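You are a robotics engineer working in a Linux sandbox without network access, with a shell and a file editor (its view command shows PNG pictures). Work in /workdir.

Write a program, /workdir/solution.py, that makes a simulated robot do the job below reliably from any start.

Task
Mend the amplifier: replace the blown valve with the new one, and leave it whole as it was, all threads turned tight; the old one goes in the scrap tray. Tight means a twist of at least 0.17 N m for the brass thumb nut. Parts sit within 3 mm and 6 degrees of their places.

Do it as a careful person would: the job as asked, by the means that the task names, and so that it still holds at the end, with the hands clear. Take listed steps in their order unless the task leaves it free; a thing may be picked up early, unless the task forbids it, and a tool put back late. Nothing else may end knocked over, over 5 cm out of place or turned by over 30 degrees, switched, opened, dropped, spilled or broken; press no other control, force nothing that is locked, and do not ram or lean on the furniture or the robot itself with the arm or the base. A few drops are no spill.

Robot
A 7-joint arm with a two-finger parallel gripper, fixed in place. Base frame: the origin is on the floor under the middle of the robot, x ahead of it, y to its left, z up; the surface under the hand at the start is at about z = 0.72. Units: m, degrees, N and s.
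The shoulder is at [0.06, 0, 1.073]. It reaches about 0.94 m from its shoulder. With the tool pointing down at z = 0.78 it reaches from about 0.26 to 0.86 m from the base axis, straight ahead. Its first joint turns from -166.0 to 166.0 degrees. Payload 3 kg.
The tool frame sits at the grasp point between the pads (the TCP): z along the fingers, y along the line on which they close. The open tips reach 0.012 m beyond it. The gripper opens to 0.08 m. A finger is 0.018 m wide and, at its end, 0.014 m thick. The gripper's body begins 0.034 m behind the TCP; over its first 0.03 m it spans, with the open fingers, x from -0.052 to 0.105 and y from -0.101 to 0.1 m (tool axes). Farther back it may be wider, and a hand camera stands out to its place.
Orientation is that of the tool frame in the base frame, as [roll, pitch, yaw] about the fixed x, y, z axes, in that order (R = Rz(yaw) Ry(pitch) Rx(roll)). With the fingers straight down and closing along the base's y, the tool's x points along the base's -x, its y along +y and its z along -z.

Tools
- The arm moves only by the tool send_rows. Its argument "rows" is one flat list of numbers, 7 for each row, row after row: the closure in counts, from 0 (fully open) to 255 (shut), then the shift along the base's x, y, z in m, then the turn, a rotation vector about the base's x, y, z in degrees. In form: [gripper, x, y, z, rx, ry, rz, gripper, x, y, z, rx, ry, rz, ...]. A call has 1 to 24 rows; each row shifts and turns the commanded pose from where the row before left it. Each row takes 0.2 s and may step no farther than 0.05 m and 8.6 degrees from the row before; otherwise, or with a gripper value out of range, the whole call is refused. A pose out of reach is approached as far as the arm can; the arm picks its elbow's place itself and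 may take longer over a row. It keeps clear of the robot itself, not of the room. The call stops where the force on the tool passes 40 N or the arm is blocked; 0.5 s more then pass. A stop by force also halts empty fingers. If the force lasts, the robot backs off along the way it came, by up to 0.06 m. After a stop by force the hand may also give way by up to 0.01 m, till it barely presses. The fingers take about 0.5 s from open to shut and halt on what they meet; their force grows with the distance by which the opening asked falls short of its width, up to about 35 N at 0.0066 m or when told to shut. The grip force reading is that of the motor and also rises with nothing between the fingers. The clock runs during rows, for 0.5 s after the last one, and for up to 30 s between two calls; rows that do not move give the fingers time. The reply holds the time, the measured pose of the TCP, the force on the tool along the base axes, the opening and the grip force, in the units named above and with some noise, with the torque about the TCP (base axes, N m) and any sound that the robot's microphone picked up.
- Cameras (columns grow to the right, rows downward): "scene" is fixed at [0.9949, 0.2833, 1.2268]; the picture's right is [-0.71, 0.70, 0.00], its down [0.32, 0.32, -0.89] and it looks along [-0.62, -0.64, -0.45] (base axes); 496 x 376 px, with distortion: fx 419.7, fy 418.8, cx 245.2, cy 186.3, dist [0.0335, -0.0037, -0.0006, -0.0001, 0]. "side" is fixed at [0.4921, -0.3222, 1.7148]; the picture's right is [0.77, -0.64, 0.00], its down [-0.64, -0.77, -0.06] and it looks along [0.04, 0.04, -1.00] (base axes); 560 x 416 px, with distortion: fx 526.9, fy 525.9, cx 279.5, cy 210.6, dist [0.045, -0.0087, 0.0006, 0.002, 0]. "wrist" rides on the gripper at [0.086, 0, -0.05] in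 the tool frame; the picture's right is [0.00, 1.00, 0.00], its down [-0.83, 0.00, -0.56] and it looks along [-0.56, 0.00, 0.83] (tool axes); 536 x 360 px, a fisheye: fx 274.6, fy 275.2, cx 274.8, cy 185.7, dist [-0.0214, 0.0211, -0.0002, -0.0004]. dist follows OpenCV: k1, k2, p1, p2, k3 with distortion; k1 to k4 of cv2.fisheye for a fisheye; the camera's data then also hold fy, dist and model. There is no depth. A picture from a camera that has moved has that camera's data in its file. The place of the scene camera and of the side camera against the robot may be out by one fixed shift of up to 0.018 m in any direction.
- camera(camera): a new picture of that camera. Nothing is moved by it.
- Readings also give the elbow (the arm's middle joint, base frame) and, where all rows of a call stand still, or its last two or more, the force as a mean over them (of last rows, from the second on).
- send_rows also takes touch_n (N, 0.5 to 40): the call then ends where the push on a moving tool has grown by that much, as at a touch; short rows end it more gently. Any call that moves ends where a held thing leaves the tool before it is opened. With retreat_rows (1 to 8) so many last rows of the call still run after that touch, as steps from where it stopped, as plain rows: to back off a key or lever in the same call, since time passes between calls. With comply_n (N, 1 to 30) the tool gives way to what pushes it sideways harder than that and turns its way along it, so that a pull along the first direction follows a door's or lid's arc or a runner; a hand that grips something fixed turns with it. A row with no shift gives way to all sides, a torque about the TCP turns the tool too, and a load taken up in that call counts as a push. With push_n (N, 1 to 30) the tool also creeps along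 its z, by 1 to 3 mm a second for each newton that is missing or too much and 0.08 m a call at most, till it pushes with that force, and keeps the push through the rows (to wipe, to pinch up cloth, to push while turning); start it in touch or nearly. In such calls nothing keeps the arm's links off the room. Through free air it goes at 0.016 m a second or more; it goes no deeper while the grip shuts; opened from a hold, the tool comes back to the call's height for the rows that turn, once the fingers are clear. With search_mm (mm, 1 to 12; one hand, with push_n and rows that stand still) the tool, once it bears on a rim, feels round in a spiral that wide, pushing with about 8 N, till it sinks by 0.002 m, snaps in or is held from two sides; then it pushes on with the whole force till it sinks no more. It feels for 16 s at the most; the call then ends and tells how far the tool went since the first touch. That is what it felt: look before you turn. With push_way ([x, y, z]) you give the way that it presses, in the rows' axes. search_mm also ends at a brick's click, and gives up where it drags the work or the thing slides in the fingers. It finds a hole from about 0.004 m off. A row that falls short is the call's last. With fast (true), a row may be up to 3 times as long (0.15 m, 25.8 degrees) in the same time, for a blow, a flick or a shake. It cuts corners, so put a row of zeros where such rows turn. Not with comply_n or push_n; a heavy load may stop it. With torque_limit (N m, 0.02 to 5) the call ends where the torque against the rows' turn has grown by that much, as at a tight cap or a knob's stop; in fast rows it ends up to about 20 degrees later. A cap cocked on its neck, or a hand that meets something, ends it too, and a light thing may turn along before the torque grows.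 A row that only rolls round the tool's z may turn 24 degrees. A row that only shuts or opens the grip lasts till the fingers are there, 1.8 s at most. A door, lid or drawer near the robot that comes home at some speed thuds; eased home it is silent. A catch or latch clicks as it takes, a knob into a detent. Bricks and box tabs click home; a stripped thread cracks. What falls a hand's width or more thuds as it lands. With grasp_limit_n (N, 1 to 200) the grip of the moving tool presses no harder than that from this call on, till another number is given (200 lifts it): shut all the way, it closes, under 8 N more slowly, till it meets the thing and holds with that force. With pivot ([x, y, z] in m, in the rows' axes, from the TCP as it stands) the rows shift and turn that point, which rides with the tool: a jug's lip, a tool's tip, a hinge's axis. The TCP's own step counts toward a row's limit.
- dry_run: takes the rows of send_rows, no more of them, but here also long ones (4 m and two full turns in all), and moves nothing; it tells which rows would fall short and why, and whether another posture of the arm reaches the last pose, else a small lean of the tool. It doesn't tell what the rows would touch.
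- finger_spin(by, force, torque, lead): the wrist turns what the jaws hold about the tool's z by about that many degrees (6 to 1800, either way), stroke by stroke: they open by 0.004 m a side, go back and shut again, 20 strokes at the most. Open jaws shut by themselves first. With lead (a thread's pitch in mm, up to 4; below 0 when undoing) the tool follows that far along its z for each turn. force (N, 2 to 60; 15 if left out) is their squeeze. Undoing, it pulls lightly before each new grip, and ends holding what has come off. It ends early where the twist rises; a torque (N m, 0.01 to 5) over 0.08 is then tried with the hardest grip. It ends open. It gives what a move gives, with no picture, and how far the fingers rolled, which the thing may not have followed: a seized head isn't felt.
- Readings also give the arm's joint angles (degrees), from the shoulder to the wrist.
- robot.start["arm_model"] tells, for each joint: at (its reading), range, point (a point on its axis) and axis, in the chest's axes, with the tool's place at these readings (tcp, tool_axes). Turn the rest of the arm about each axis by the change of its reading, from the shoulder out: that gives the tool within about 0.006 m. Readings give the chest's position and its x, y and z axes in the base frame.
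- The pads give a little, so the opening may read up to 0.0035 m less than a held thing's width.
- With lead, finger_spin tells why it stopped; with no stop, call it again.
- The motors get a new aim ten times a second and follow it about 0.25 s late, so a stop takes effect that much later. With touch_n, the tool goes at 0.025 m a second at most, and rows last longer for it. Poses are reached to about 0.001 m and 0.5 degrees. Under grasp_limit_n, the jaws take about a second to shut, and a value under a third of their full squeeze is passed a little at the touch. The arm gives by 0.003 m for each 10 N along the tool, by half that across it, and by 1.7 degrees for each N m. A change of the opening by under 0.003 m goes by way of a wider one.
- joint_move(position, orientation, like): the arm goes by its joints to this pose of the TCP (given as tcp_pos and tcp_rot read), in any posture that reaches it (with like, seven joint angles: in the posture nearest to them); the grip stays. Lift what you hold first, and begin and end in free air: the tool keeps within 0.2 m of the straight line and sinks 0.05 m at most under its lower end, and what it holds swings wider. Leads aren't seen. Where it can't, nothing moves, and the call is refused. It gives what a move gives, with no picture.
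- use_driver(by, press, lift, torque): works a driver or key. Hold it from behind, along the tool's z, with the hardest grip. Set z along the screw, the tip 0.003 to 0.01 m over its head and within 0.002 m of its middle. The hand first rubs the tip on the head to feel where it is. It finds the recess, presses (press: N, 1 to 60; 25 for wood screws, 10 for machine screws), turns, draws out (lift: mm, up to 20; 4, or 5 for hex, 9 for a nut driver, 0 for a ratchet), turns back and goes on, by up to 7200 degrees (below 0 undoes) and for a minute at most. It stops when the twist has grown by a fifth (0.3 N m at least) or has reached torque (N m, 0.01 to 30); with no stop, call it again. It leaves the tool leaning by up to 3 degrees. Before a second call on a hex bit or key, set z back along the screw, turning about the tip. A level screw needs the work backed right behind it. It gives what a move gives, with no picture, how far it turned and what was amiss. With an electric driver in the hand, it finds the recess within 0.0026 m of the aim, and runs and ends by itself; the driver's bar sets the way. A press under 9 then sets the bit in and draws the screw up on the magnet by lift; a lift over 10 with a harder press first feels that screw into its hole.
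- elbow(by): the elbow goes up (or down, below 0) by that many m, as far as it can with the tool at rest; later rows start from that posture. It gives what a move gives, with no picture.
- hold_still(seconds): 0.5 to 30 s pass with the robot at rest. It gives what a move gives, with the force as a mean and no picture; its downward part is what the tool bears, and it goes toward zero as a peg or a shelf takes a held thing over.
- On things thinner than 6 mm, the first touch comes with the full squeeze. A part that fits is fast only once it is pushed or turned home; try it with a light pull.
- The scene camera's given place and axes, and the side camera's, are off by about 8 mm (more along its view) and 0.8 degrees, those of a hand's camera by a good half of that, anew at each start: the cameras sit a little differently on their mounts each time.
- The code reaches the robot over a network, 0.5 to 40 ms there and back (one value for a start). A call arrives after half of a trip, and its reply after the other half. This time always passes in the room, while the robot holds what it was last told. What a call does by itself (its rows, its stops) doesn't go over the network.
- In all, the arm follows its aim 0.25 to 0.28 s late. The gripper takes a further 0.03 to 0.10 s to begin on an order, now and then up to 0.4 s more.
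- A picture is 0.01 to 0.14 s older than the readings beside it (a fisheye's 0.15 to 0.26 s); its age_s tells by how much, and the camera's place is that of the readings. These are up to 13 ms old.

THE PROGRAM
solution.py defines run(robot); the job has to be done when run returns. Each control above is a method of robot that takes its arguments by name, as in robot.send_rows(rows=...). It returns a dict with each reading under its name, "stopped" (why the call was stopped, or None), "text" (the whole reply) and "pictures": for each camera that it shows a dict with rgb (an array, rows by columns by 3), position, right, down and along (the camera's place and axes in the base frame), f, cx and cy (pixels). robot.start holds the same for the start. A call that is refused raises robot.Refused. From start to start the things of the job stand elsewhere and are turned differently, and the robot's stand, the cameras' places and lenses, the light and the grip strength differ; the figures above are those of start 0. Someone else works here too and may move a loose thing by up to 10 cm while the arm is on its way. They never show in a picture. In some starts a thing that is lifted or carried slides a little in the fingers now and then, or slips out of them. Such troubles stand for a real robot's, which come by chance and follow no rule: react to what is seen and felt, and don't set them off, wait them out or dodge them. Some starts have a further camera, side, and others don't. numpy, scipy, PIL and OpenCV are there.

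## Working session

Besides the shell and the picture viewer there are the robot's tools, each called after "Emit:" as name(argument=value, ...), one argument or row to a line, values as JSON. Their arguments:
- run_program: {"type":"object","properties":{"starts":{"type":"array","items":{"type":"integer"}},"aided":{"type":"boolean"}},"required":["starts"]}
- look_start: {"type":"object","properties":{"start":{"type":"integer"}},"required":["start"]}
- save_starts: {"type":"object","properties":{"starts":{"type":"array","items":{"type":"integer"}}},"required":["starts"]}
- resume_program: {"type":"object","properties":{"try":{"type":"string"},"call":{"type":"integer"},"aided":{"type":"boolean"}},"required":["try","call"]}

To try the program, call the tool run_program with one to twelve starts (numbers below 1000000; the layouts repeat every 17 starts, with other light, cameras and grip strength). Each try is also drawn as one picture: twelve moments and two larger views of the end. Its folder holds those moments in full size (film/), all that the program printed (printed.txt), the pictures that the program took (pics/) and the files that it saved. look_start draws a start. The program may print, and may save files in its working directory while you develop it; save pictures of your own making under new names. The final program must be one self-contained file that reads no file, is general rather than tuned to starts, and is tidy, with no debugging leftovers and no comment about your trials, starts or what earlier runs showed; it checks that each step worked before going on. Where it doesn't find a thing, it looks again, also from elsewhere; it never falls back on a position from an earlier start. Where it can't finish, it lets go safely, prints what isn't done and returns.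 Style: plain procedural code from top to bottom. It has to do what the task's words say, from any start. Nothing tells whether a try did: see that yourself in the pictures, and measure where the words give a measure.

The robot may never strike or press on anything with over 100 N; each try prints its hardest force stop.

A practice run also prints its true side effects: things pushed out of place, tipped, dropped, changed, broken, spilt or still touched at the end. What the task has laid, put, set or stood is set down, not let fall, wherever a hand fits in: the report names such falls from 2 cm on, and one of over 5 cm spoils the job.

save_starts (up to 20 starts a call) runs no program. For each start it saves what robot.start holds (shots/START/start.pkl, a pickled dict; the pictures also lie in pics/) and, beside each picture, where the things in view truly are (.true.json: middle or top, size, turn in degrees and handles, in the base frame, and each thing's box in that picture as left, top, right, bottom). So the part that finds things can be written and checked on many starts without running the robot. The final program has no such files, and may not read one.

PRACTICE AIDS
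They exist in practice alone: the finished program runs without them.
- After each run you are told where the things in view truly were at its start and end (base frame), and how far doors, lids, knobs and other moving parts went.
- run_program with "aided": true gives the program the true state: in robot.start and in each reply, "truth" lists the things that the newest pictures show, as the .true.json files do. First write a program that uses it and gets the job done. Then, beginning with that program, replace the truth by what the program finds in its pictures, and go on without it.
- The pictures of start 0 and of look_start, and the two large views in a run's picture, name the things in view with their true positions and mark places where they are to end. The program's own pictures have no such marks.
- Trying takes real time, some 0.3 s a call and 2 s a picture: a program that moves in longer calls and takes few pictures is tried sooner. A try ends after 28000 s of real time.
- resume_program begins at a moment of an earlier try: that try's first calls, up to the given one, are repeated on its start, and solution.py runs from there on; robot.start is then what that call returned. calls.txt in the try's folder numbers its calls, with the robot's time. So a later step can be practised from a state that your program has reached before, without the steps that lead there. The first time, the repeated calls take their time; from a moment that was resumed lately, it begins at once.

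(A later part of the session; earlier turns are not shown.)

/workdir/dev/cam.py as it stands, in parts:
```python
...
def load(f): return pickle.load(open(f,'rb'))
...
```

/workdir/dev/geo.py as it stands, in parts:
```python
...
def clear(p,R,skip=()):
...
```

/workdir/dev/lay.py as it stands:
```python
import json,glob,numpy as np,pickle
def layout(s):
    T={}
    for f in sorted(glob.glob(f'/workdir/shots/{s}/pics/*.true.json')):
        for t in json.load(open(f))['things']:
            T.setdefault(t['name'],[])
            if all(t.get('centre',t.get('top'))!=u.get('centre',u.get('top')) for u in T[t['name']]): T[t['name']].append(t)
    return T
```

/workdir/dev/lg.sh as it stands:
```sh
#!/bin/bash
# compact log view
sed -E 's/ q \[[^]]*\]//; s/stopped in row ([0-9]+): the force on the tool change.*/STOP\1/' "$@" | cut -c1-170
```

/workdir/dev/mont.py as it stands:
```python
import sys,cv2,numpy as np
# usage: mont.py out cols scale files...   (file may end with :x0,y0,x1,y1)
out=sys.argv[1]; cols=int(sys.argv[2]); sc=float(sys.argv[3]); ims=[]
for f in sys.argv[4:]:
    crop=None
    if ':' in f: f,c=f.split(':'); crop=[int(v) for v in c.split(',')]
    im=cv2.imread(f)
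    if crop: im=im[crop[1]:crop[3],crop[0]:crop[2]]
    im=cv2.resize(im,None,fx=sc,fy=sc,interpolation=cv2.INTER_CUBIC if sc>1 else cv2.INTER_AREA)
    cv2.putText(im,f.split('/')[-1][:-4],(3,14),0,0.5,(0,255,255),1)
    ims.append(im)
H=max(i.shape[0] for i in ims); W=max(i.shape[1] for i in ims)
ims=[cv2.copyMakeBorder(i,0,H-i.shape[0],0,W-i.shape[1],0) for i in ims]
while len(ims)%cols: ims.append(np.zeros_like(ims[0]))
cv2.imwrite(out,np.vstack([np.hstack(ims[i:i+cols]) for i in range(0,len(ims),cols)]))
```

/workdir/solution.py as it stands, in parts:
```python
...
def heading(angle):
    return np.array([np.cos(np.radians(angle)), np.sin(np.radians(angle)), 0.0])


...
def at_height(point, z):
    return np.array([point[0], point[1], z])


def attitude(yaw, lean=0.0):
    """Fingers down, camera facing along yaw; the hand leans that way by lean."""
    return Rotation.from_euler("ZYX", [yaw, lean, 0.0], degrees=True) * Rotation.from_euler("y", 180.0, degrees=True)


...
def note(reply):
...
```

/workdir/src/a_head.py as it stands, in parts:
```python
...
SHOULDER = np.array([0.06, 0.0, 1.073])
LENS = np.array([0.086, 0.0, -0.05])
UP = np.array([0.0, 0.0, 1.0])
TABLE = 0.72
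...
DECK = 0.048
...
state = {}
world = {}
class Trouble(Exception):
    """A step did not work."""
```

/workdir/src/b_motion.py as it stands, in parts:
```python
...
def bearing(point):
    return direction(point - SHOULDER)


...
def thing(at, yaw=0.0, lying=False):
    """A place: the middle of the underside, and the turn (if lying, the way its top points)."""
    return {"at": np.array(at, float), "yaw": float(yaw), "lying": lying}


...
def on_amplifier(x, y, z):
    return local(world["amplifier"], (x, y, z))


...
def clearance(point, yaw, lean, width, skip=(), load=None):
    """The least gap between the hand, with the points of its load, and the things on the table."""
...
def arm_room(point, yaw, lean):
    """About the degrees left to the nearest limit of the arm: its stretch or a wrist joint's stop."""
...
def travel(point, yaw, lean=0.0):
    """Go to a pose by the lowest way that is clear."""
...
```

View /workdir/tmp/m.png

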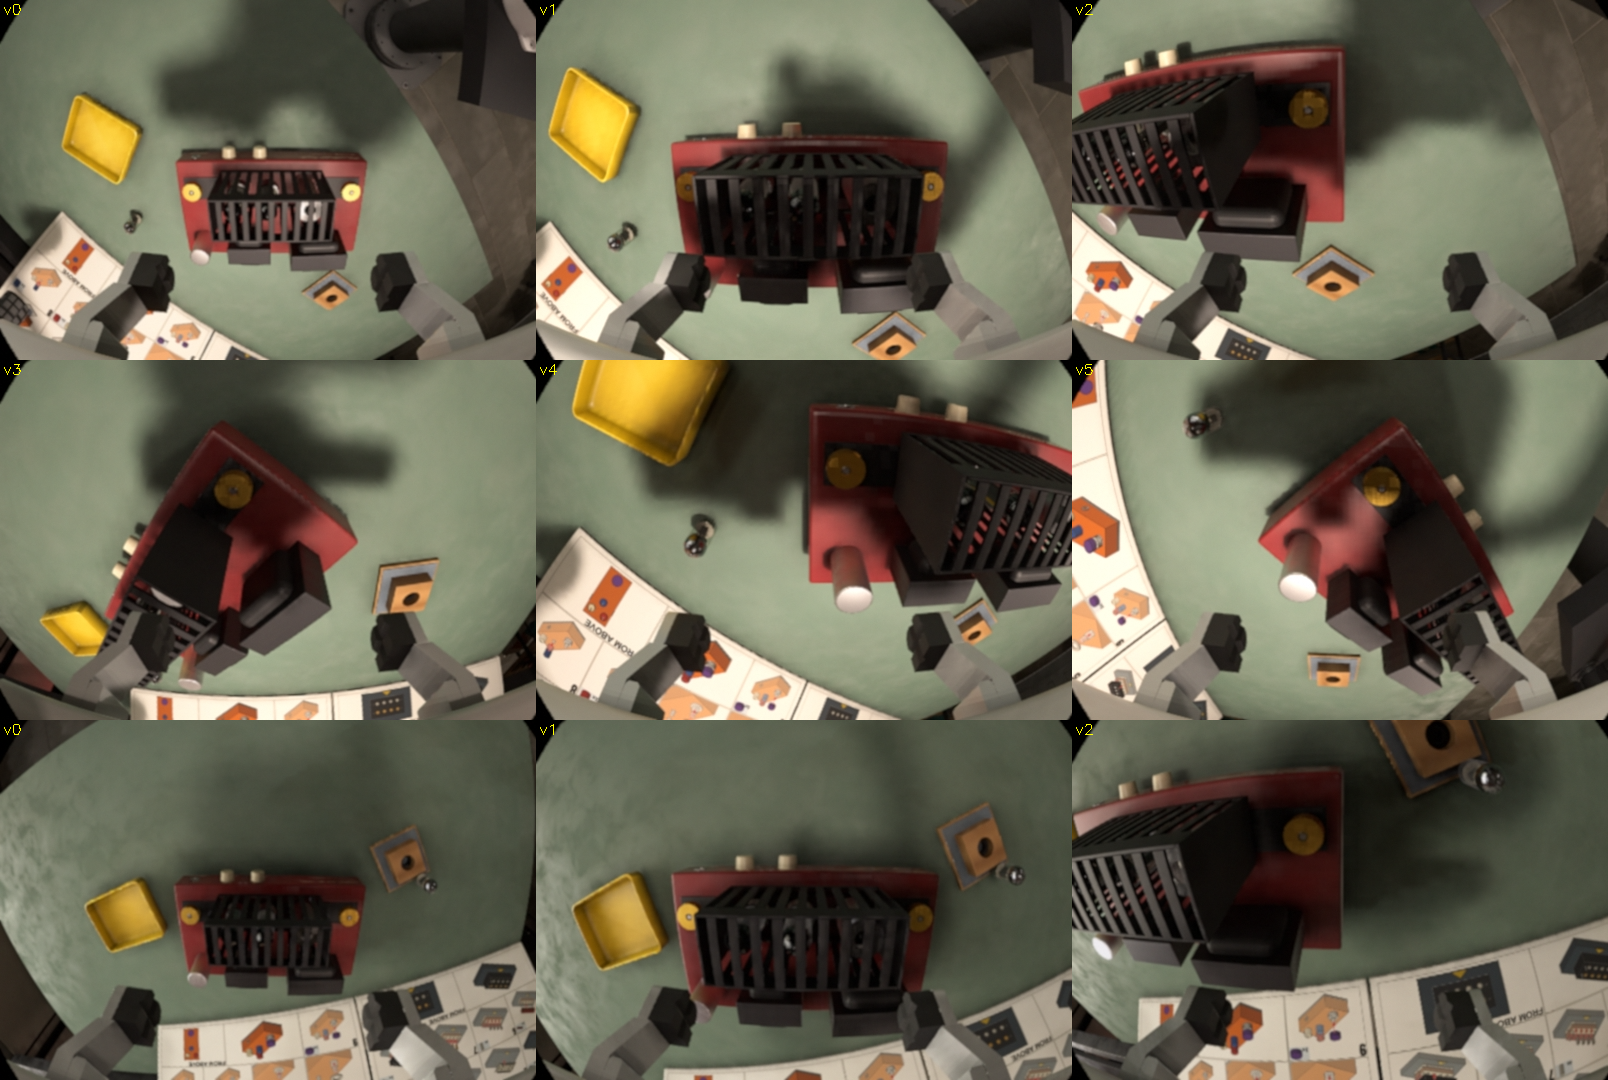

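```bash
cd /workdir; python - <<'E'
import pickle,sys,numpy as np
sys.path.insert(0,'dev')
from lay import layout
for s in range(17):
    d=pickle.load(open(f'shots/{s}/start.pkl','rb')); T=layout(s); c=T['valve cage'][0]
    b=np.degrees(np.arctan2(c['centre'][1],c['centre'][0]-.06))
    print(s,d['chest position'],d['tcp_pos'],list(d['pictures']),T['practice amplifier'][0]['foot_top_z'],c['centre'][:2],c['yaw'],'front-bearing %.0f'%((c['yaw']+90-b+180)%360-180),'r %.3f'%np.hypot(c['centre'][0]-.06,c['centre'][1]))
print(d.keys()); print({k:v for k,v in d['pictures']['wrist'].items() if k!='rgb'})
E
ls runs/021_start0 runs/012_start0 runs/013_start0 runs/014_start0 runs/015_start0 runs/017_start0| tr '\n' ' ' | sed 's/[a-zA-Z0-9_-]*\.pkl//g' | tr -s ' '
```

```text
0 [0.0001, -0.0001, 1.0729] [0.4224, -0.2083, 1.1229] ['scene', 'wrist', 'side'] [0.72, 0.83] [0.592, -0.238] -76.0 front-bearing 38 r 0.583
1 [-0.0, 0.0001, 1.073] [0.3904, 0.016, 1.138] ['scene', 'wrist', 'side'] [0.72, 0.83] [0.492, 0.359] 2.0 front-bearing 52 r 0.562
2 [0.0, 0.0001, 1.073] [0.4119, 0.2662, 1.0438] ['scene', 'wrist', 'side'] [0.72, 0.83] [0.614, 0.284] -87.0 front-bearing -24 r 0.623
3 [-0.0001, 0.0001, 1.0731] [0.3867, 0.1378, 1.0849] ['scene', 'wrist', 'side'] [0.72, 0.83] [0.552, 0.496] -58.0 front-bearing -13 r 0.699
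4 [-0.0001, 0.0001, 1.0731] [0.493, 0.0737, 1.095] ['scene', 'wrist', 'side'] [0.72, 0.83] [0.654, 0.332] -86.0 front-bearing -25 r 0.680
5 [0.0001, 0.0001, 1.0731] [0.2266, -0.3539, 1.1043] ['scene', 'wrist', 'side'] [0.72, 0.83] [0.107, -0.484] -115.0 front-bearing 59 r 0.486
6 [-0.0001, -0.0001, 1.073] [0.3752, 0.0416, 1.0838] ['scene', 'wrist', 'side'] [0.72, 0.83] [0.646, 0.246] -46.0 front-bearing 21 r 0.636
7 [-0.0001, -0.0, 1.073] [0.3835, -0.2353, 1.1303] ['scene', 'wrist', 'side'] [0.72, 0.83] [0.69, -0.099] -106.0 front-bearing -7 r 0.638
8 [-0.0001, -0.0001, 1.0731] [0.4686, 0.1259, 1.0546] ['scene', 'wrist', 'side'] [0.72, 0.83] [0.641, -0.152] -134.0 front-bearing -29 r 0.601
9 [0.0, -0.0, 1.073] [0.4091, -0.1751, 1.0939] ['scene', 'wrist', 'side'] [0.72, 0.83] [0.589, -0.219] -100.0 front-bearing 12 r 0.573
10 [0.0001, 0.0001, 1.0729] [0.3551, 0.3838, 1.1137] ['scene', 'wrist', 'side'] [0.72, 0.83] [0.517, 0.363] -69.0 front-bearing -17 r 0.584
11 [0.0001, -0.0002, 1.0729] [0.4804, 0.0686, 1.0403] ['scene', 'wrist', 'side'] [0.72, 0.83] [0.517, 0.382] -105.0 front-bearing -55 r 0.596
12 [0.0002, -0.0001, 1.073] [0.3111, 0.2724, 1.1407] ['scene', 'wrist', 'side'] [0.72, 0.83] [0.542, 0.382] 3.0 front-bearing 55 r 0.615
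13 [-0.0, 0.0001, 1.073] [0.3731, 0.1654, 1.0817] ['scene', 'wrist', 'side'] [0.72, 0.83] [0.663, 0.432] -59.0 front-bearing -5 r 0.742
14 [0.0002, 0.0001, 1.0732] [0.2353, 0.4572, 1.0639] ['scene', 'wrist', 'side'] [0.72, 0.83] [0.3, 0.596] 2.0 front-bearing 24 r 0.643
15 [-0.0002, 0.0001, 1.0732] [0.2221, 0.3508, 1.0575] ['scene', 'wrist', 'side'] [0.72, 0.83] [0.713, 0.371] -89.0 front-bearing -29 r 0.751
16 [0.0002, -0.0, 1.0729] [0.3664, 0.3238, 1.1373] ['scene', 'wrist', 'side'] [0.72, 0.83] [0.602, 0.264] -23.0 front-bearing 41 r 0.603
dict_keys(['stopped', 'text', 't', 'tcp_pos', 'tcp_rot', 'contact_force', 'torque', 'gripper_width', 'finger_force', 'joint angles', 'elbow', 'chest position', 'chest axes', 'pictures', 'arm_model'])
{'position': array([0.281 , 0.3241, 1.188 ]), 'right': array([-5.e-04,  1.e+00,  9.e-04]), 'down': array([ 8.272e-01, -1.000e-04,  5.619e-01]), 'along': array([ 0.5619,  0.001 , -0.8272]), 'f': 274.6, 'cx': 274.8, 'cy': 185.7, 'fy': 275.2, 'dist': array([-0.0214,  0.0211, -0.0002, -0.0004]), 'model': 'fisheye', 'age_s': 0.234}
runs/012_start0: cage0.png cage1.png cage2.png cage3.png cage3s.png cage4.png calls.txt carry-1.png carry1.png film film.png lift-1.png lift1.png log.txt open0.png open0s.png pics printed.txt r-1_0.png r-1_1.png r-1_2.png r-1_3.png r-1_4.png r-1_5.png r-1_6.png r1_0.png r1_1.png r1_2.png r1_3.png r1_4.png r1_5.png r1_6.png set-1.png set1.png sh0.png sh1.png sh2.png solution.py runs/013_start0: calls.txt film film.png log.txt pics printed.txt s0.png s1.png s2.png s5.png solution.py runs/014_start0: a0.png a1.png b0.png b1.png b2.png b3.png b4.png c0.png c1.png calls.txt film film.png log.txt pics printed.txt sh0.png sh1.png sh2.png solution.py runs/015_start0: a0.png a1.png a2.png b0.png b1.png b2.png b3.png b4.png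 b5.png calls.txt film film.png log.txt pics printed.txt solution.py v0.png v1.png v2.png v3.png v4.png runs/017_start0: a0.png a1.png a2.png a3.png a4.png a5.png calls.txt film film.png log.txt pics printed.txt solution.py runs/021_start0: calls.txt film film.png free-1.png free1.png h-1.png h1.png log.txt on-1.png on1.png over-1.png over1.png p-1.png p1.png pics printed.txt r-1_0.png r-1_1.png r-1_2.png r-1_3.png r-1_4.png r1_0.png r1_1.png r1_2.png r1_3.png r1_4.png solution.py t-1.png t1.png 
```

```bash
cd /workdir; cat > src/c_camera.py <<'E'

# ---------------------------------------------------------------- the wrist camera

def take_picture():
    picture = dict(note(state["robot"].camera(camera="wrist"))["pictures"]["wrist"])
    return prepared(picture)


def camera_pose(picture, mount=None):
    """Place and axes of the camera, with the error of its mount taken out."""
    mount = state["mount"] if mount is None else mount
    return picture["position"] + picture["axes"] @ mount[:3], picture["axes"] @ Rotation.from_rotvec(mount[3:]).as_matrix()


def stretch(picture, angle):
    k, square = picture["dist"], angle * angle
    return 1.0 + square * (k[0] + square * (k[1] + square * (k[2] + square * k[3])))


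def project(picture, points, mount=None):
    lens, axes = camera_pose(picture, mount)
    seen = (np.asarray(points) - lens) @ axes
    off = np.hypot(seen[..., 0], seen[..., 1]) + 1e-12
    angle = np.minimum(np.arctan2(off, seen[..., 2]), 1.5)
    return seen[..., :2] * (angle * stretch(picture, angle) / off)[..., None] * (picture["f"], picture["fy"]) + (picture["cx"], picture["cy"])


def on_level(picture, pixels, z):
    """Where the rays through the pixels reach the height z."""
    lens, axes = camera_pose(picture)
    plane = (np.asarray(pixels, float) - (picture["cx"], picture["cy"])) / (picture["f"], picture["fy"])
    off = np.linalg.norm(plane, axis=-1, keepdims=True) + 1e-12
    angle = off
    for _ in range(6):
        angle = off / stretch(picture, angle)
    rays = np.concatenate([plane / off * np.sin(angle), np.cos(angle)], axis=-1) @ axes.T
    return lens + rays * (z - lens[2]) / np.minimum(rays[..., 2:], -0.02)


def viewpoint(point, yaw, lean, distance):
    """Where the TCP is when the camera has the point before it at this distance."""
    return point - attitude(yaw, lean).apply(LENS + distance * GAZE)


def look_at(point, yaw, lean, distance):
    """A picture of the point from about this side, or from the nearest side that has room."""
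    choices = [(abs(turn) + 1.5 * abs(tip) + 600.0 * more, yaw + turn, lean + tip, distance + more)
               for turn in range(-120, 121, 15) for tip in (0, -10, 10, -20, 20) for more in (0.0, 0.03, 0.06, 0.1)]
    for _, yaw, lean, distance in sorted(choices):
        tcp = viewpoint(point, yaw, lean, distance)
        if tcp[2] > TABLE + 0.03 and arm_room(tcp, yaw, lean) > 8.0 and clearance(tcp, yaw, lean, state["width"], (), state.get("load")) > 0.02:
            travel(tcp, yaw, lean)
            return take_picture()
    raise Trouble("there is no room to look")
E
sed -i 's/^UP = np.array/GAZE = np.array([-0.562, 0.0, 0.827])\nUP = np.array/' src/a_head.py
cat > dev/dbg.py <<'E'
# ---------------------------------------------------------------- dev only
import pickle, time
def log(*a):
    with open('log.txt','a') as f: print(*a,file=f)
def brief(tag,ref=None):
    r=state['reply']; ex=[l for l in r['text'].split('\n') if not l.startswith(('t:','tcp','contact_f','torque','gripper_w','finger_f','joint','elbow','chest','mean f'))]
    p=np.round((state['tcp']-ref)*1000,1) if ref is not None else state['tcp']
    log(tag,'t',r['t'],'p',p,'y %.1f l %.1f'%(state['yaw'],state['lean']),'F',r.get('mean force',r['contact_force']),'T',r['torque'],'w',r['gripper_width'],r['finger_force'],'q',np.round(r['joint angles']).astype(int),[e[:90] for e in ex] or '')
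_shots=[0]
def take_picture():
    r=note(state['robot'].camera(camera='wrist')); pic=dict(r['pictures']['wrist'])
    if 'truth' in r: state['truth']=r['truth']
    name='w%03d'%_shots[0]; _shots[0]+=1
    pickle.dump(dict(pic=pic,p=state['tcp'],R=state['turn'].as_matrix(),width=state['width'],truth=r.get('truth'),tag=state.get('tag'),mount=state.get('mount'),world={k:dict(v) for k,v in world.items()},t=r['t']),open(name+'.pkl','wb'))
    cv2.imwrite(name+'.png',pic['rgb'][:,:,::-1])
    brief('  pic '+name+' '+str(state.get('tag')))
    return prepared(pic)
def things(name,truth=None):
    return [x for x in (truth or state['truth']) if x['name']==name]
E
cat > dev/e24.py <<'E'
def prepared(p):
    u,_,vt=np.linalg.svd(np.array([p['right'],p['down'],p['along']]).T); p['axes']=u@vt; return p
def run(robot):
    state.clear(); world.clear(); state.update(robot=robot,closure=0.0,mount=np.zeros(6)); note(robot.start); T=list(robot.start['truth'])
    pickle.dump(robot.start,open('start.pkl','wb'))
    cage=things('valve cage',T)[0]
    world['amplifier']=thing(at_height(cage['centre'],TABLE),cage['yaw']); world['cage']=thing(on_amplifier(0,0,DECK),cage['yaw'])
    b=bearing(world['amplifier']['at']); ay=cage['yaw']
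    state['tag']='survey'
    for d in sorted((-24,0,24),key=lambda d:abs(b+d-bearing(state['tcp'])+ (b-bearing(state['tcp']))*100)):
        travel(at_height(SHOULDER+0.40*heading(b+d),1.06),b+d,0); take_picture(); T+=state['truth']
    log({t['name']:{k:v for k,v in t.items() if k not in('name','box')} for t in T if t['name'] not in ('valve cage','tall output valve','valve shield','brass thumb nut','blown valve')})
    for t in T:
        if t['name']=='scrap tray': world['tray']=thing(at_height(t['top'],TABLE),t['yaw'])
        if t['name']=='spare valve holder': world['holder']=thing(at_height(t['centre'],TABLE),t['yaw'])
        if t['name']=='new valve': world['new valve']=thing(at_height(t['centre'],t['foot_top_z'][0]),t['yaw'],t['tilt']>45)
    try:
        state['tag']='cal'
        look_at(on_amplifier(0,0.02,DECK),ay+90,10,0.30)
        look_at(on_amplifier(-0.08,0.01,DECK),ay+20,10,0.21)
        look_at(on_amplifier(0.08,0.01,DECK),ay+160,10,0.21)
        state['tag']='valve'
        v=world['new valve']['at']+0.025*UP
        look_at(v,bearing(v)-35,0,0.18)
        look_at(v,bearing(v)+35,0,0.18)
        state['tag']='tray'
        v=world['tray']['at']
        look_at(v,bearing(v),-10,0.24)
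    except Trouble as e:
        log('TROUBLE',e); print('TROUBLE',e)
E
cat src/*.py dev/dbg.py dev/e24.py > solution.py; python -c "import solution"
```

```text
(no output)
```

Emit:
run_program(
  starts=[17,18,19,20,21,22,23,24],
  aided=true,
)

```text
start 17: the program crashed; ended at 2 s after 3 calls; force stops 0; side effects: none; picture: runs/028_start17/film.png
truly, at the start (base frame, m): practice amplifier middle [0.621, -0.231, 0.775], turned -76.0 degrees; valve cage middle [0.592, -0.238, 0.812], turned -76.0 degrees; tall output valve middle [0.593, -0.242, 0.807], turned -76.0 degrees; tall output valve middle [0.602, -0.281, 0.807], turned -76.0 degrees; new valve middle [0.684, -0.026, 0.748], turned -18.0 degrees; valve shield middle [0.581, -0.195, 0.799], turned -76.0 degrees; brass thumb nut middle [0.566, -0.135, 0.777], turned -76.0 degrees; brass thumb nut middle [0.617, -0.341, 0.777], turned -76.0 degrees; scrap tray top [0.587, -0.485, 0.724], turned 3.0 degrees; spare valve holder middle [0.594, -0.017, 0.733], turned -74.0 degrees; scrap tray middle [0.587, -0.485, 0.734], turned 3.0 degrees
truly, at the end (base frame, m): practice amplifier middle [0.621, -0.231, 0.775], turned -76.0 degrees; valve cage middle [0.592, -0.238, 0.812], turned -76.0 degrees; tall output valve middle [0.593, -0.242, 0.807], turned -76.0 degrees; tall output valve middle [0.602, -0.281, 0.807], turned -76.0 degrees; new valve middle [0.684, -0.026, 0.748], turned -18.0 degrees; valve shield middle [0.581, -0.195, 0.799], turned -76.0 degrees; brass thumb nut middle [0.566, -0.135, 0.777], turned -76.0 degrees; brass thumb nut middle [0.617, -0.341, 0.777], turned -76.0 degrees; scrap tray top [0.587, -0.485, 0.724], turned 3.0 degrees
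Traceback (most recent call last):
  File "solution.py", line 392, in run
    travel(at_height(SHOULDER+0.40*heading(b+d),1.06),b+d,0); take_picture(); T+=state['truth']
                                                              ~~~~~~~~~~~~^^
  File "solution.py", line 373, in take_picture
    r=note(state['robot'].camera(camera='wrist')); pic=dict(r['pictures']['wrist'])
  File "solution.py", line 187, in note
    turn = Rotation.from_euler("xyz", reply["tcp_rot"], degrees=True)
                                      ~~~~~^^^^^^^^^^^
KeyError: 'tcp_rot'

start 18: the program crashed; ended at 2 s after 3 calls; force stops 0; side effects: none; picture: runs/028_start18/film.png
truly, at the start (base frame, m): practice amplifier middle [0.491, 0.389, 0.775], turned 2.0 degrees; valve cage middle [0.492, 0.359, 0.812], turned 2.0 degrees; tall output valve middle [0.496, 0.359, 0.807], turned 2.0 degrees; tall output valve middle [0.536, 0.36, 0.807], turned 2.0 degrees; new valve middle [0.721, 0.44, 0.748], turned 66.0 degrees; valve shield middle [0.448, 0.357, 0.799], turned 2.0 degrees; brass thumb nut middle [0.387, 0.355, 0.777], turned 2.0 degrees; brass thumb nut middle [0.598, 0.362, 0.777], turned 2.0 degrees; blown valve middle [0.448, 0.357, 0.797], turned 2.0 degrees; scrap tray top [0.766, 0.297, 0.724], turned -30.0 degrees
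truly, at the end (base frame, m): practice amplifier middle [0.491, 0.389, 0.775], turned 2.0 degrees; valve cage middle [0.492, 0.359, 0.812], turned 2.0 degrees; tall output valve middle [0.496, 0.359, 0.807], turned 2.0 degrees; tall output valve middle [0.536, 0.36, 0.807], turned 2.0 degrees; new valve middle [0.721, 0.44, 0.748], turned 66.0 degrees; valve shield middle [0.448, 0.357, 0.799], turned 2.0 degrees; brass thumb nut middle [0.387, 0.355, 0.777], turned 2.0 degrees; brass thumb nut middle [0.598, 0.362, 0.777], turned 2.0 degrees; blown valve middle [0.448, 0.357, 0.797], turned 2.0 degrees; scrap tray top [0.766, 0.297, 0.724], turned -30.0 degrees; spare valve holder middle [0.369, 0.598, 0.733], turned -42.0 degrees
Traceback (most recent call last):
  File "solution.py", line 392, in run
    travel(at_height(SHOULDER+0.40*heading(b+d),1.06),b+d,0); take_picture(); T+=state['truth']
                                                              ~~~~~~~~~~~~^^
  File "solution.py", line 373, in take_picture
    r=note(state['robot'].camera(camera='wrist')); pic=dict(r['pictures']['wrist'])
  File "solution.py", line 187, in note
    turn = Rotation.from_euler("xyz", reply["tcp_rot"], degrees=True)
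                                      ~~~~~^^^^^^^^^^^
KeyError: 'tcp_rot'

start 19: the program crashed; ended at 2 s after 3 calls; force stops 0; side effects: none; picture: runs/028_start19/film.png
truly, at the start (base frame, m): practice amplifier middle [0.643, 0.285, 0.775], turned -87.0 degrees; valve cage middle [0.614, 0.284, 0.812], turned -87.0 degrees; tall output valve middle [0.614, 0.28, 0.807], turned -87.0 degrees; tall output valve middle [0.616, 0.24, 0.807], turned -87.0 degrees; new valve middle [0.512, 0.535, 0.748], turned -131.0 degrees; valve shield middle [0.611, 0.328, 0.799], turned -87.0 degrees; brass thumb nut middle [0.607, 0.389, 0.777], turned -87.0 degrees; brass thumb nut middle [0.62, 0.178, 0.777], turned -87.0 degrees; scrap tray top [0.856, 0.124, 0.724], turned -31.0 degrees; spare valve holder middle [0.426, 0.438, 0.733], turned -16.0 degrees
truly, at the end (base frame, m): practice amplifier middle [0.643, 0.285, 0.775], turned -87.0 degrees; valve cage middle [0.614, 0.284, 0.812], turned -87.0 degrees; tall output valve middle [0.614, 0.28, 0.807], turned -87.0 degrees; tall output valve middle [0.616, 0.24, 0.807], turned -87.0 degrees; new valve middle [0.512, 0.535, 0.748], turned -131.0 degrees; valve shield middle [0.611, 0.328, 0.799], turned -87.0 degrees; brass thumb nut middle [0.607, 0.389, 0.777], turned -87.0 degrees; brass thumb nut middle [0.62, 0.178, 0.777], turned -87.0 degrees; scrap tray top [0.856, 0.124, 0.724], turned -31.0 degrees; spare valve holder middle [0.426, 0.438, 0.733], turned -16.0 degrees
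Traceback (most recent call last):
  File "solution.py", line 392, in run
    travel(at_height(SHOULDER+0.40*heading(b+d),1.06),b+d,0); take_picture(); T+=state['truth']
                                                              ~~~~~~~~~~~~^^
  File "solution.py", line 373, in take_picture
    r=note(state['robot'].camera(camera='wrist')); pic=dict(r['pictures']['wrist'])
  File "solution.py", line 187, in note
    turn = Rotation.from_euler("xyz", reply["tcp_rot"], degrees=True)
                                      ~~~~~^^^^^^^^^^^
KeyError: 'tcp_rot'

start 20: the program crashed; ended at 3 s after 3 calls; force stops 0; side effects: none; picture: runs/028_start20/film.png
truly, at the start (base frame, m): practice amplifier middle [0.578, 0.512, 0.775], turned -58.0 degrees; valve cage middle [0.552, 0.496, 0.812], turned -58.0 degrees; tall output valve middle [0.554, 0.493, 0.807], turned -58.0 degrees; tall output valve middle [0.575, 0.459, 0.807], turned -58.0 degrees; new valve middle [0.381, 0.616, 0.748], turned 160.0 degrees; valve shield middle [0.529, 0.534, 0.799], turned -58.0 degrees; brass thumb nut middle [0.497, 0.587, 0.777], turned -58.0 degrees; brass thumb nut middle [0.608, 0.406, 0.777], turned -58.0 degrees; blown valve middle [0.529, 0.534, 0.797], turned -58.0 degrees; scrap tray top [0.706, 0.271, 0.724], turned -51.0 degrees
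truly, at the end (base frame, m): practice amplifier middle [0.578, 0.512, 0.775], turned -58.0 degrees; valve cage middle [0.552, 0.496, 0.812], turned -58.0 degrees; tall output valve middle [0.554, 0.493, 0.807], turned -58.0 degrees; tall output valve middle [0.575, 0.459, 0.807], turned -58.0 degrees; new valve middle [0.381, 0.616, 0.748], turned 160.0 degrees; valve shield middle [0.529, 0.534, 0.799], turned -58.0 degrees; brass thumb nut middle [0.497, 0.587, 0.777], turned -58.0 degrees; brass thumb nut middle [0.608, 0.406, 0.777], turned -58.0 degrees; blown valve middle [0.529, 0.534, 0.797], turned -58.0 degrees; scrap tray top [0.706, 0.271, 0.724], turned -51.0 degrees; spare valve holder middle [0.293, 0.645, 0.733], turned -52.0 degrees
Traceback (most recent call last):
  File "solution.py", line 392, in run
    travel(at_height(SHOULDER+0.40*heading(b+d),1.06),b+d,0); take_picture(); T+=state['truth']
                                                              ~~~~~~~~~~~~^^
  File "solution.py", line 373, in take_picture
    r=note(state['robot'].camera(camera='wrist')); pic=dict(r['pictures']['wrist'])
  File "solution.py", line 187, in note
    turn = Rotation.from_euler("xyz", reply["tcp_rot"], degrees=True)
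                                      ~~~~~^^^^^^^^^^^
KeyError: 'tcp_rot'

start 21: the program crashed; ended at 2 s after 3 calls; force stops 0; side effects: none; picture: runs/028_start21/film.png
truly, at the start (base frame, m): practice amplifier middle [0.684, 0.334, 0.775], turned -86.0 degrees; valve cage middle [0.654, 0.332, 0.812], turned -86.0 degrees; tall output valve middle [0.654, 0.328, 0.807], turned -86.0 degrees; tall output valve middle [0.657, 0.289, 0.807], turned -86.0 degrees; new valve middle [0.486, 0.496, 0.756], turned -24.0 degrees; valve shield middle [0.651, 0.376, 0.799], turned -86.0 degrees; brass thumb nut middle [0.647, 0.438, 0.777], turned -86.0 degrees; brass thumb nut middle [0.661, 0.227, 0.777], turned -86.0 degrees; blown valve middle [0.651, 0.376, 0.797], turned -86.0 degrees; scrap tray top [0.851, 0.13, 0.724], turned -67.0 degrees
truly, at the end (base frame, m): practice amplifier middle [0.684, 0.334, 0.775], turned -86.0 degrees; valve cage middle [0.654, 0.332, 0.812], turned -86.0 degrees; tall output valve middle [0.654, 0.328, 0.807], turned -86.0 degrees; tall output valve middle [0.657, 0.289, 0.807], turned -86.0 degrees; new valve middle [0.486, 0.496, 0.756], turned -24.0 degrees; valve shield middle [0.651, 0.376, 0.799], turned -86.0 degrees; brass thumb nut middle [0.647, 0.438, 0.777], turned -86.0 degrees; brass thumb nut middle [0.661, 0.227, 0.777], turned -86.0 degrees; blown valve middle [0.651, 0.376, 0.797], turned -86.0 degrees; scrap tray top [0.851, 0.13, 0.724], turned -67.0 degrees; spare valve holder middle [0.456, 0.524, 0.733], turned -68.0 degrees
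Traceback (most recent call last):
  File "solution.py", line 392, in run
    travel(at_height(SHOULDER+0.40*heading(b+d),1.06),b+d,0); take_picture(); T+=state['truth']
                                                              ~~~~~~~~~~~~^^
  File "solution.py", line 373, in take_picture
    r=note(state['robot'].camera(camera='wrist')); pic=dict(r['pictures']['wrist'])
  File "solution.py", line 187, in note
    turn = Rotation.from_euler("xyz", reply["tcp_rot"], degrees=True)
                                      ~~~~~^^^^^^^^^^^
KeyError: 'tcp_rot'

start 22: the program crashed; ended at 2 s after 3 calls; force stops 0; side effects: none; picture: runs/028_start22/film.png
truly, at the start (base frame, m): practice amplifier middle [0.134, -0.497, 0.775], turned -115.0 degrees; valve cage middle [0.107, -0.484, 0.812], turned -115.0 degrees; tall output valve middle [0.105, -0.488, 0.807], turned -115.0 degrees; tall output valve middle [0.088, -0.524, 0.807], turned -115.0 degrees; new valve middle [0.339, -0.613, 0.748], turned -21.0 degrees; valve shield middle [0.126, -0.444, 0.799], turned -115.0 degrees; brass thumb nut middle [0.152, -0.388, 0.777], turned -115.0 degrees; brass thumb nut middle [0.062, -0.58, 0.777], turned -115.0 degrees; blown valve middle [0.126, -0.444, 0.797], turned -115.0 degrees; scrap tray top [0.293, -0.715, 0.724], turned -59.0 degrees; spare valve holder middle [0.424, -0.342, 0.733], turned -128.0 degrees
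truly, at the end (base frame, m): practice amplifier middle [0.134, -0.497, 0.775], turned -115.0 degrees; valve cage middle [0.107, -0.484, 0.812], turned -115.0 degrees; tall output valve middle [0.105, -0.488, 0.807], turned -115.0 degrees; tall output valve middle [0.088, -0.524, 0.807], turned -115.0 degrees; new valve middle [0.339, -0.613, 0.748], turned -21.0 degrees; valve shield middle [0.126, -0.444, 0.799], turned -115.0 degrees; brass thumb nut middle [0.152, -0.388, 0.777], turned -115.0 degrees; brass thumb nut middle [0.062, -0.58, 0.777], turned -115.0 degrees; blown valve middle [0.126, -0.444, 0.797], turned -115.0 degrees; scrap tray top [0.293, -0.715, 0.724], turned -59.0 degrees; spare valve holder middle [0.424, -0.342, 0.733], turned -128.0 degrees
Traceback (most recent call last):
  File "solution.py", line 392, in run
    travel(at_height(SHOULDER+0.40*heading(b+d),1.06),b+d,0); take_picture(); T+=state['truth']
                                                              ~~~~~~~~~~~~^^
  File "solution.py", line 373, in take_picture
    r=note(state['robot'].camera(camera='wrist')); pic=dict(r['pictures']['wrist'])
  File "solution.py", line 187, in note
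    turn = Rotation.from_euler("xyz", reply["tcp_rot"], degrees=True)
                                      ~~~~~^^^^^^^^^^^
KeyError: 'tcp_rot'

start 23: the program crashed; ended at 2 s after 3 calls; force stops 0; side effects: none; picture: runs/028_start23/film.png
truly, at the start (base frame, m): practice amplifier middle [0.667, 0.267, 0.775], turned -46.0 degrees; valve cage middle [0.646, 0.246, 0.812], turned -46.0 degrees; tall output valve middle [0.649, 0.243, 0.807], turned -46.0 degrees; tall output valve middle [0.677, 0.215, 0.807], turned -46.0 degrees; new valve middle [0.535, 0.415, 0.748], turned 79.0 degrees; valve shield middle [0.615, 0.278, 0.799], turned -46.0 degrees; brass thumb nut middle [0.572, 0.322, 0.777], turned -46.0 degrees; brass thumb nut middle [0.72, 0.17, 0.777], turned -46.0 degrees; blown valve middle [0.615, 0.278, 0.797], turned -46.0 degrees; scrap tray top [0.871, 0.094, 0.724], turned -43.0 degrees; spare valve holder middle [0.468, 0.468, 0.733], turned -35.0 degrees
truly, at the end (base frame, m): practice amplifier middle [0.667, 0.267, 0.775], turned -46.0 degrees; valve cage middle [0.646, 0.246, 0.812], turned -46.0 degrees; tall output valve middle [0.649, 0.243, 0.807], turned -46.0 degrees; tall output valve middle [0.677, 0.215, 0.807], turned -46.0 degrees; new valve middle [0.535, 0.415, 0.748], turned 79.0 degrees; valve shield middle [0.615, 0.278, 0.799], turned -46.0 degrees; brass thumb nut middle [0.572, 0.322, 0.777], turned -46.0 degrees; brass thumb nut middle [0.72, 0.17, 0.777], turned -46.0 degrees; blown valve middle [0.615, 0.278, 0.797], turned -46.0 degrees; scrap tray top [0.871, 0.094, 0.724], turned -43.0 degrees; spare valve holder middle [0.468, 0.468, 0.733], turned -35.0 degrees
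Traceback (most recent call last):
  File "solution.py", line 392, in run
    travel(at_height(SHOULDER+0.40*heading(b+d),1.06),b+d,0); take_picture(); T+=state['truth']
                                                              ~~~~~~~~~~~~^^
  File "solution.py", line 373, in take_picture
    r=note(state['robot'].camera(camera='wrist')); pic=dict(r['pictures']['wrist'])
  File "solution.py", line 187, in note
    turn = Rotation.from_euler("xyz", reply["tcp_rot"], degrees=True)
                                      ~~~~~^^^^^^^^^^^
KeyError: 'tcp_rot'

start 24: the program crashed; ended at 2 s after 3 calls; force stops 0; side effects: none; picture: runs/028_start24/film.png
truly, at the start (base frame, m): practice amplifier middle [0.719, -0.107, 0.775], turned -106.0 degrees; valve cage middle [0.69, -0.099, 0.812], turned -106.0 degrees; tall output valve middle [0.689, -0.103, 0.807], turned -106.0 degrees; tall output valve middle [0.678, -0.141, 0.807], turned -106.0 degrees; new valve middle [0.581, 0.189, 0.731], turned -176.0 degrees; valve shield middle [0.702, -0.057, 0.799], turned -106.0 degrees; brass thumb nut middle [0.718, 0.003, 0.777], turned -106.0 degrees; brass thumb nut middle [0.661, -0.201, 0.777], turned -106.0 degrees; blown valve middle [0.702, -0.057, 0.797], turned -106.0 degrees; scrap tray top [0.664, -0.347, 0.724], turned -84.0 degrees
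truly, at the end (base frame, m): practice amplifier middle [0.719, -0.107, 0.775], turned -106.0 degrees; valve cage middle [0.69, -0.099, 0.812], turned -106.0 degrees; tall output valve middle [0.689, -0.103, 0.807], turned -106.0 degrees; tall output valve middle [0.678, -0.141, 0.807], turned -106.0 degrees; new valve middle [0.581, 0.189, 0.731], turned -176.0 degrees; valve shield middle [0.702, -0.057, 0.799], turned -106.0 degrees; brass thumb nut middle [0.718, 0.003, 0.777], turned -106.0 degrees; brass thumb nut middle [0.661, -0.201, 0.777], turned -106.0 degrees; blown valve middle [0.702, -0.057, 0.797], turned -106.0 degrees; scrap tray top [0.664, -0.347, 0.724], turned -84.0 degrees; scrap tray middle [0.664, -0.347, 0.734], turned -84.0 degrees
Traceback (most recent call last):
  File "solution.py", line 392, in run
    travel(at_height(SHOULDER+0.40*heading(b+d),1.06),b+d,0); take_picture(); T+=state['truth']
                                                              ~~~~~~~~~~~~^^
  File "solution.py", line 373, in take_picture
    r=note(state['robot'].camera(camera='wrist')); pic=dict(r['pictures']['wrist'])
  File "solution.py", line 187, in note
    turn = Rotation.from_euler("xyz", reply["tcp_rot"], degrees=True)
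                                      ~~~~~^^^^^^^^^^^
KeyError: 'tcp_rot'
```

```bash
cd /workdir; rm -rf runs/028_*; sed -i "s/r=note(state\['robot'\].camera(camera='wrist'))/r=state['robot'].camera(camera='wrist')/; s/,t=r\['t'\])/,t=state['reply']['t'])/" dev/dbg.py
python - <<'E'
s=open('/workdir/src/c_camera.py').read()
s=s.replace('''    picture = dict(note(state["robot"].camera(camera="wrist"))["pictures"]["wrist"])
    return prepared(picture)''','''    return prepared(state["robot"].camera(camera="wrist")["pictures"]["wrist"])''')
open('/workdir/src/c_camera.py','w').write(s)
E
cat src/*.py dev/dbg.py dev/e24.py > solution.py; python -c "import solution"
```

```text
(no output)
```

Emit:
run_program(
  starts=[18],
  aided=true,
)

```text
start 18: the program ran to its end; ended at 26 s after 27 calls; force stops 0; side effects: none; picture: runs/029_start18/film.png
truly, at the start (base frame, m): practice amplifier middle [0.491, 0.389, 0.775], turned 2.0 degrees; valve cage middle [0.492, 0.359, 0.812], turned 2.0 degrees; tall output valve middle [0.496, 0.359, 0.807], turned 2.0 degrees; tall output valve middle [0.536, 0.36, 0.807], turned 2.0 degrees; new valve middle [0.721, 0.44, 0.748], turned 66.0 degrees; valve shield middle [0.448, 0.357, 0.799], turned 2.0 degrees; brass thumb nut middle [0.387, 0.355, 0.777], turned 2.0 degrees; brass thumb nut middle [0.598, 0.362, 0.777], turned 2.0 degrees; blown valve middle [0.448, 0.357, 0.797], turned 2.0 degrees; scrap tray top [0.766, 0.297, 0.724], turned -30.0 degrees
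truly, at the end (base frame, m): practice amplifier middle [0.491, 0.389, 0.775], turned 2.0 degrees; valve cage middle [0.492, 0.359, 0.812], turned 2.0 degrees; tall output valve middle [0.496, 0.359, 0.807], turned 2.0 degrees; tall output valve middle [0.536, 0.36, 0.807], turned 2.0 degrees; new valve middle [0.721, 0.44, 0.748], turned 66.0 degrees; valve shield middle [0.448, 0.357, 0.799], turned 2.0 degrees; brass thumb nut middle [0.387, 0.355, 0.777], turned 2.0 degrees; brass thumb nut middle [0.598, 0.362, 0.777], turned 2.0 degrees; blown valve middle [0.448, 0.357, 0.797], turned 2.0 degrees; scrap tray top [0.766, 0.297, 0.724], turned -30.0 degrees; scrap tray middle [0.766, 0.297, 0.734], turned -30.0 degrees; boom microphone middle [0.849, 0.467, 1.007], turned 135.0 degrees; pedal leaflet middle [0.83, 0.66, 0.853], turned -45.0 degrees
```

```bash
cd /workdir; python dev/mont.py tmp/m.png 3 1 runs/029_start18/w00*.png; dev/lg.sh runs/029_start18/log.txt; cat runs/029_start18/log.txt | grep -a boom
```

```text
  pic w000 survey t 2.4 p [0.2371 0.3582 1.0602] y 63.8 l 0.1 F [-0.2, -0.5, 0.7] T [0.01, 0.02, -0.03] w 0.0802 0.2 
  pic w001 survey t 4.2 p [0.3696 0.2538 1.0613] y 39.7 l -0.2 F [-0.8, -0.8, 0.4] T [0.0, 0.02, 0.02] w 0.0802 0.0 
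  pic w002 survey t 5.9 p [0.4436 0.1114 1.0595] y 15.7 l 0.2 F [0.5, -1.0, 0.5] T [0.0, -0.01, -0.02] w 0.0802 0.0 
{'practice amplifier': {'centre': [0.491, 0.389, 0.775], 'size': [0.26, 0.162, 0.11], 'yaw': 2.0, 'tilt': 0, 'foot_top_z': [0.72, 0.83]}, 'new valve': {'centre': [0.721, 
  pic w003 cal t 8.7 p [0.4923 0.3322 0.9772] y 91.8 l 10.0 F [-0.3, 0.2, 0.7] T [0.01, 0.0, -0.01] w 0.0802 0.0 
  pic w004 cal t 11.4 p [0.4034 0.3617 0.895 ] y 22.4 l 10.0 F [0.3, -0.5, 0.4] T [-0.03, 0.01, 0.04] w 0.0802 0.1 
  pic w005 cal t 15.8 p [0.5811 0.3696 0.8957] y 162.1 l 9.8 F [0.4, 0.5, 0.4] T [0.02, -0.01, 0.05] w 0.0802 0.1 
  pic w006 valve t 21.4 p [0.7047 0.4398 0.8416] y -1.4 l 0.1 F [0.0, 0.8, 0.0] T [-0.01, -0.02, -0.01] w 0.0802 0.1 
  pic w007 valve t 24.1 p [0.7151 0.4276 0.8453] y 68.6 l 0.3 F [0.0, 0.3, -0.3] T [-0.01, 0.0, -0.06] w 0.0802 0.1 
  pic w008 tray t 26.1 p [0.698  0.2685 0.8577] y 22.5 l -10.3 F [-0.2, 0.9, 0.3] T [0.0, 0.0, 0.02] w 0.0802 0.2 
```

View /workdir/tmp/m.png

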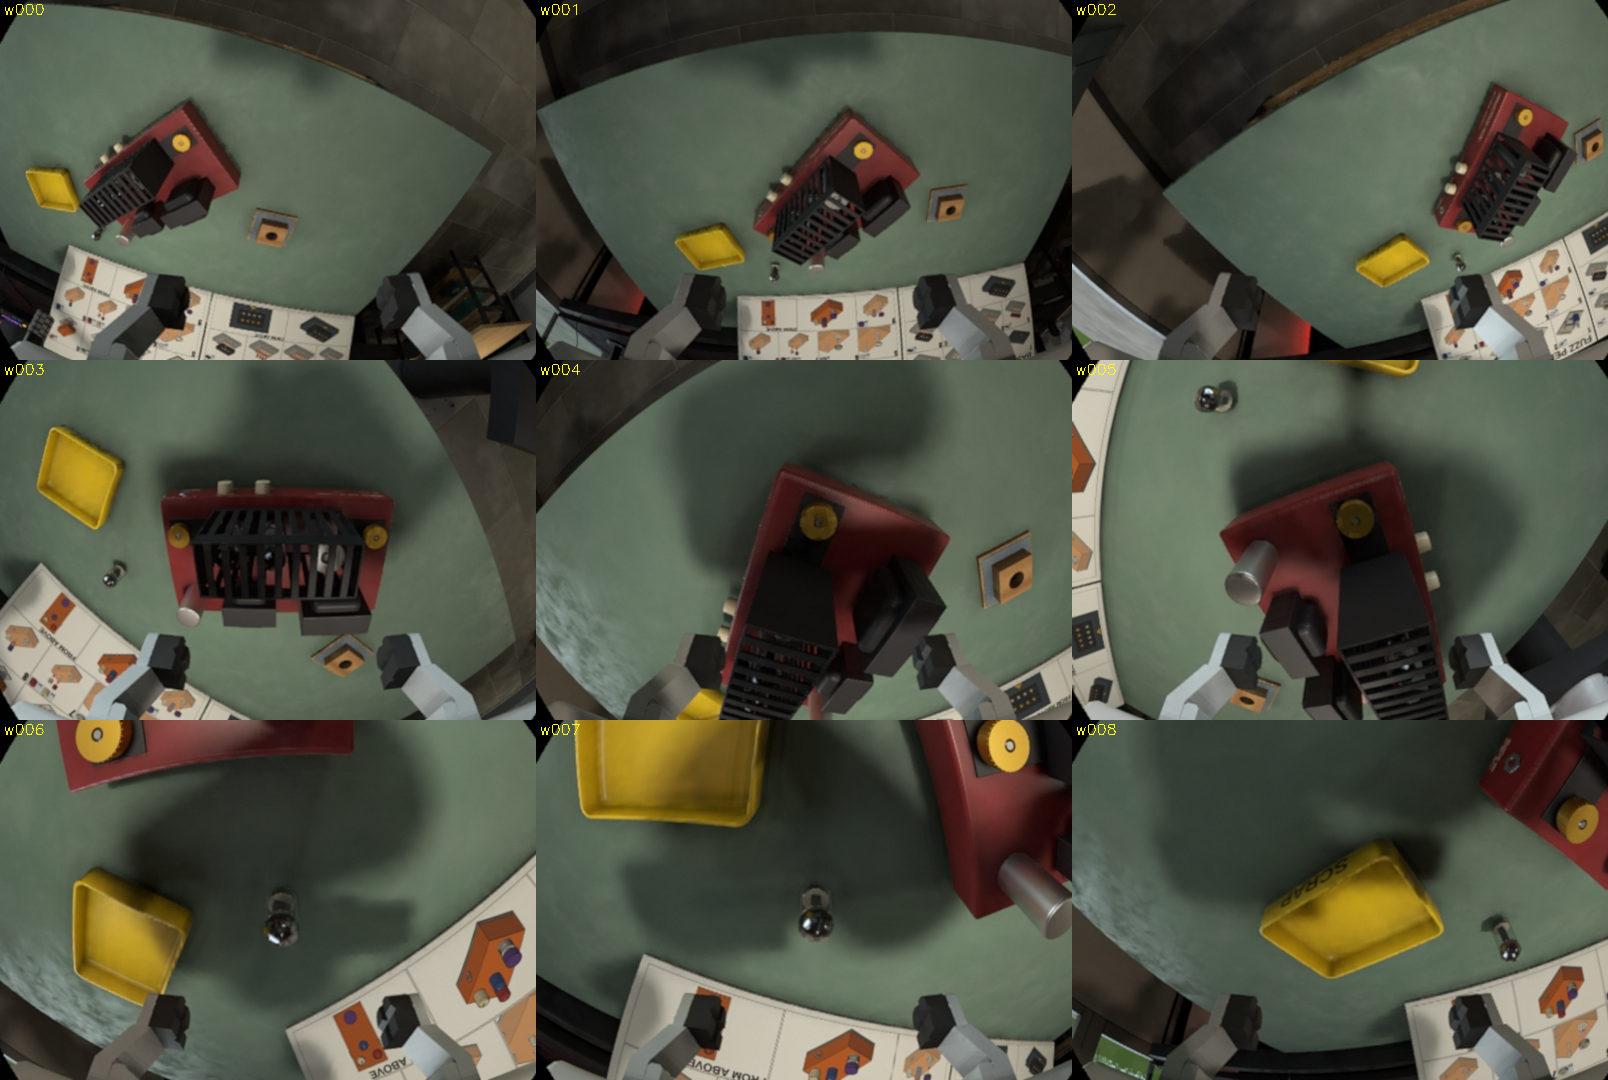

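```bash
cd /workdir; sed -i 's/SHOULDER+0.40\*heading(b+d),1.06),b+d,0)/SHOULDER+0.48*heading(b+d),1.05),b+d,8)/' dev/e24.py; cat src/*.py dev/dbg.py dev/e24.py > solution.py; python -c "import solution"
```

```text
(no output)
```

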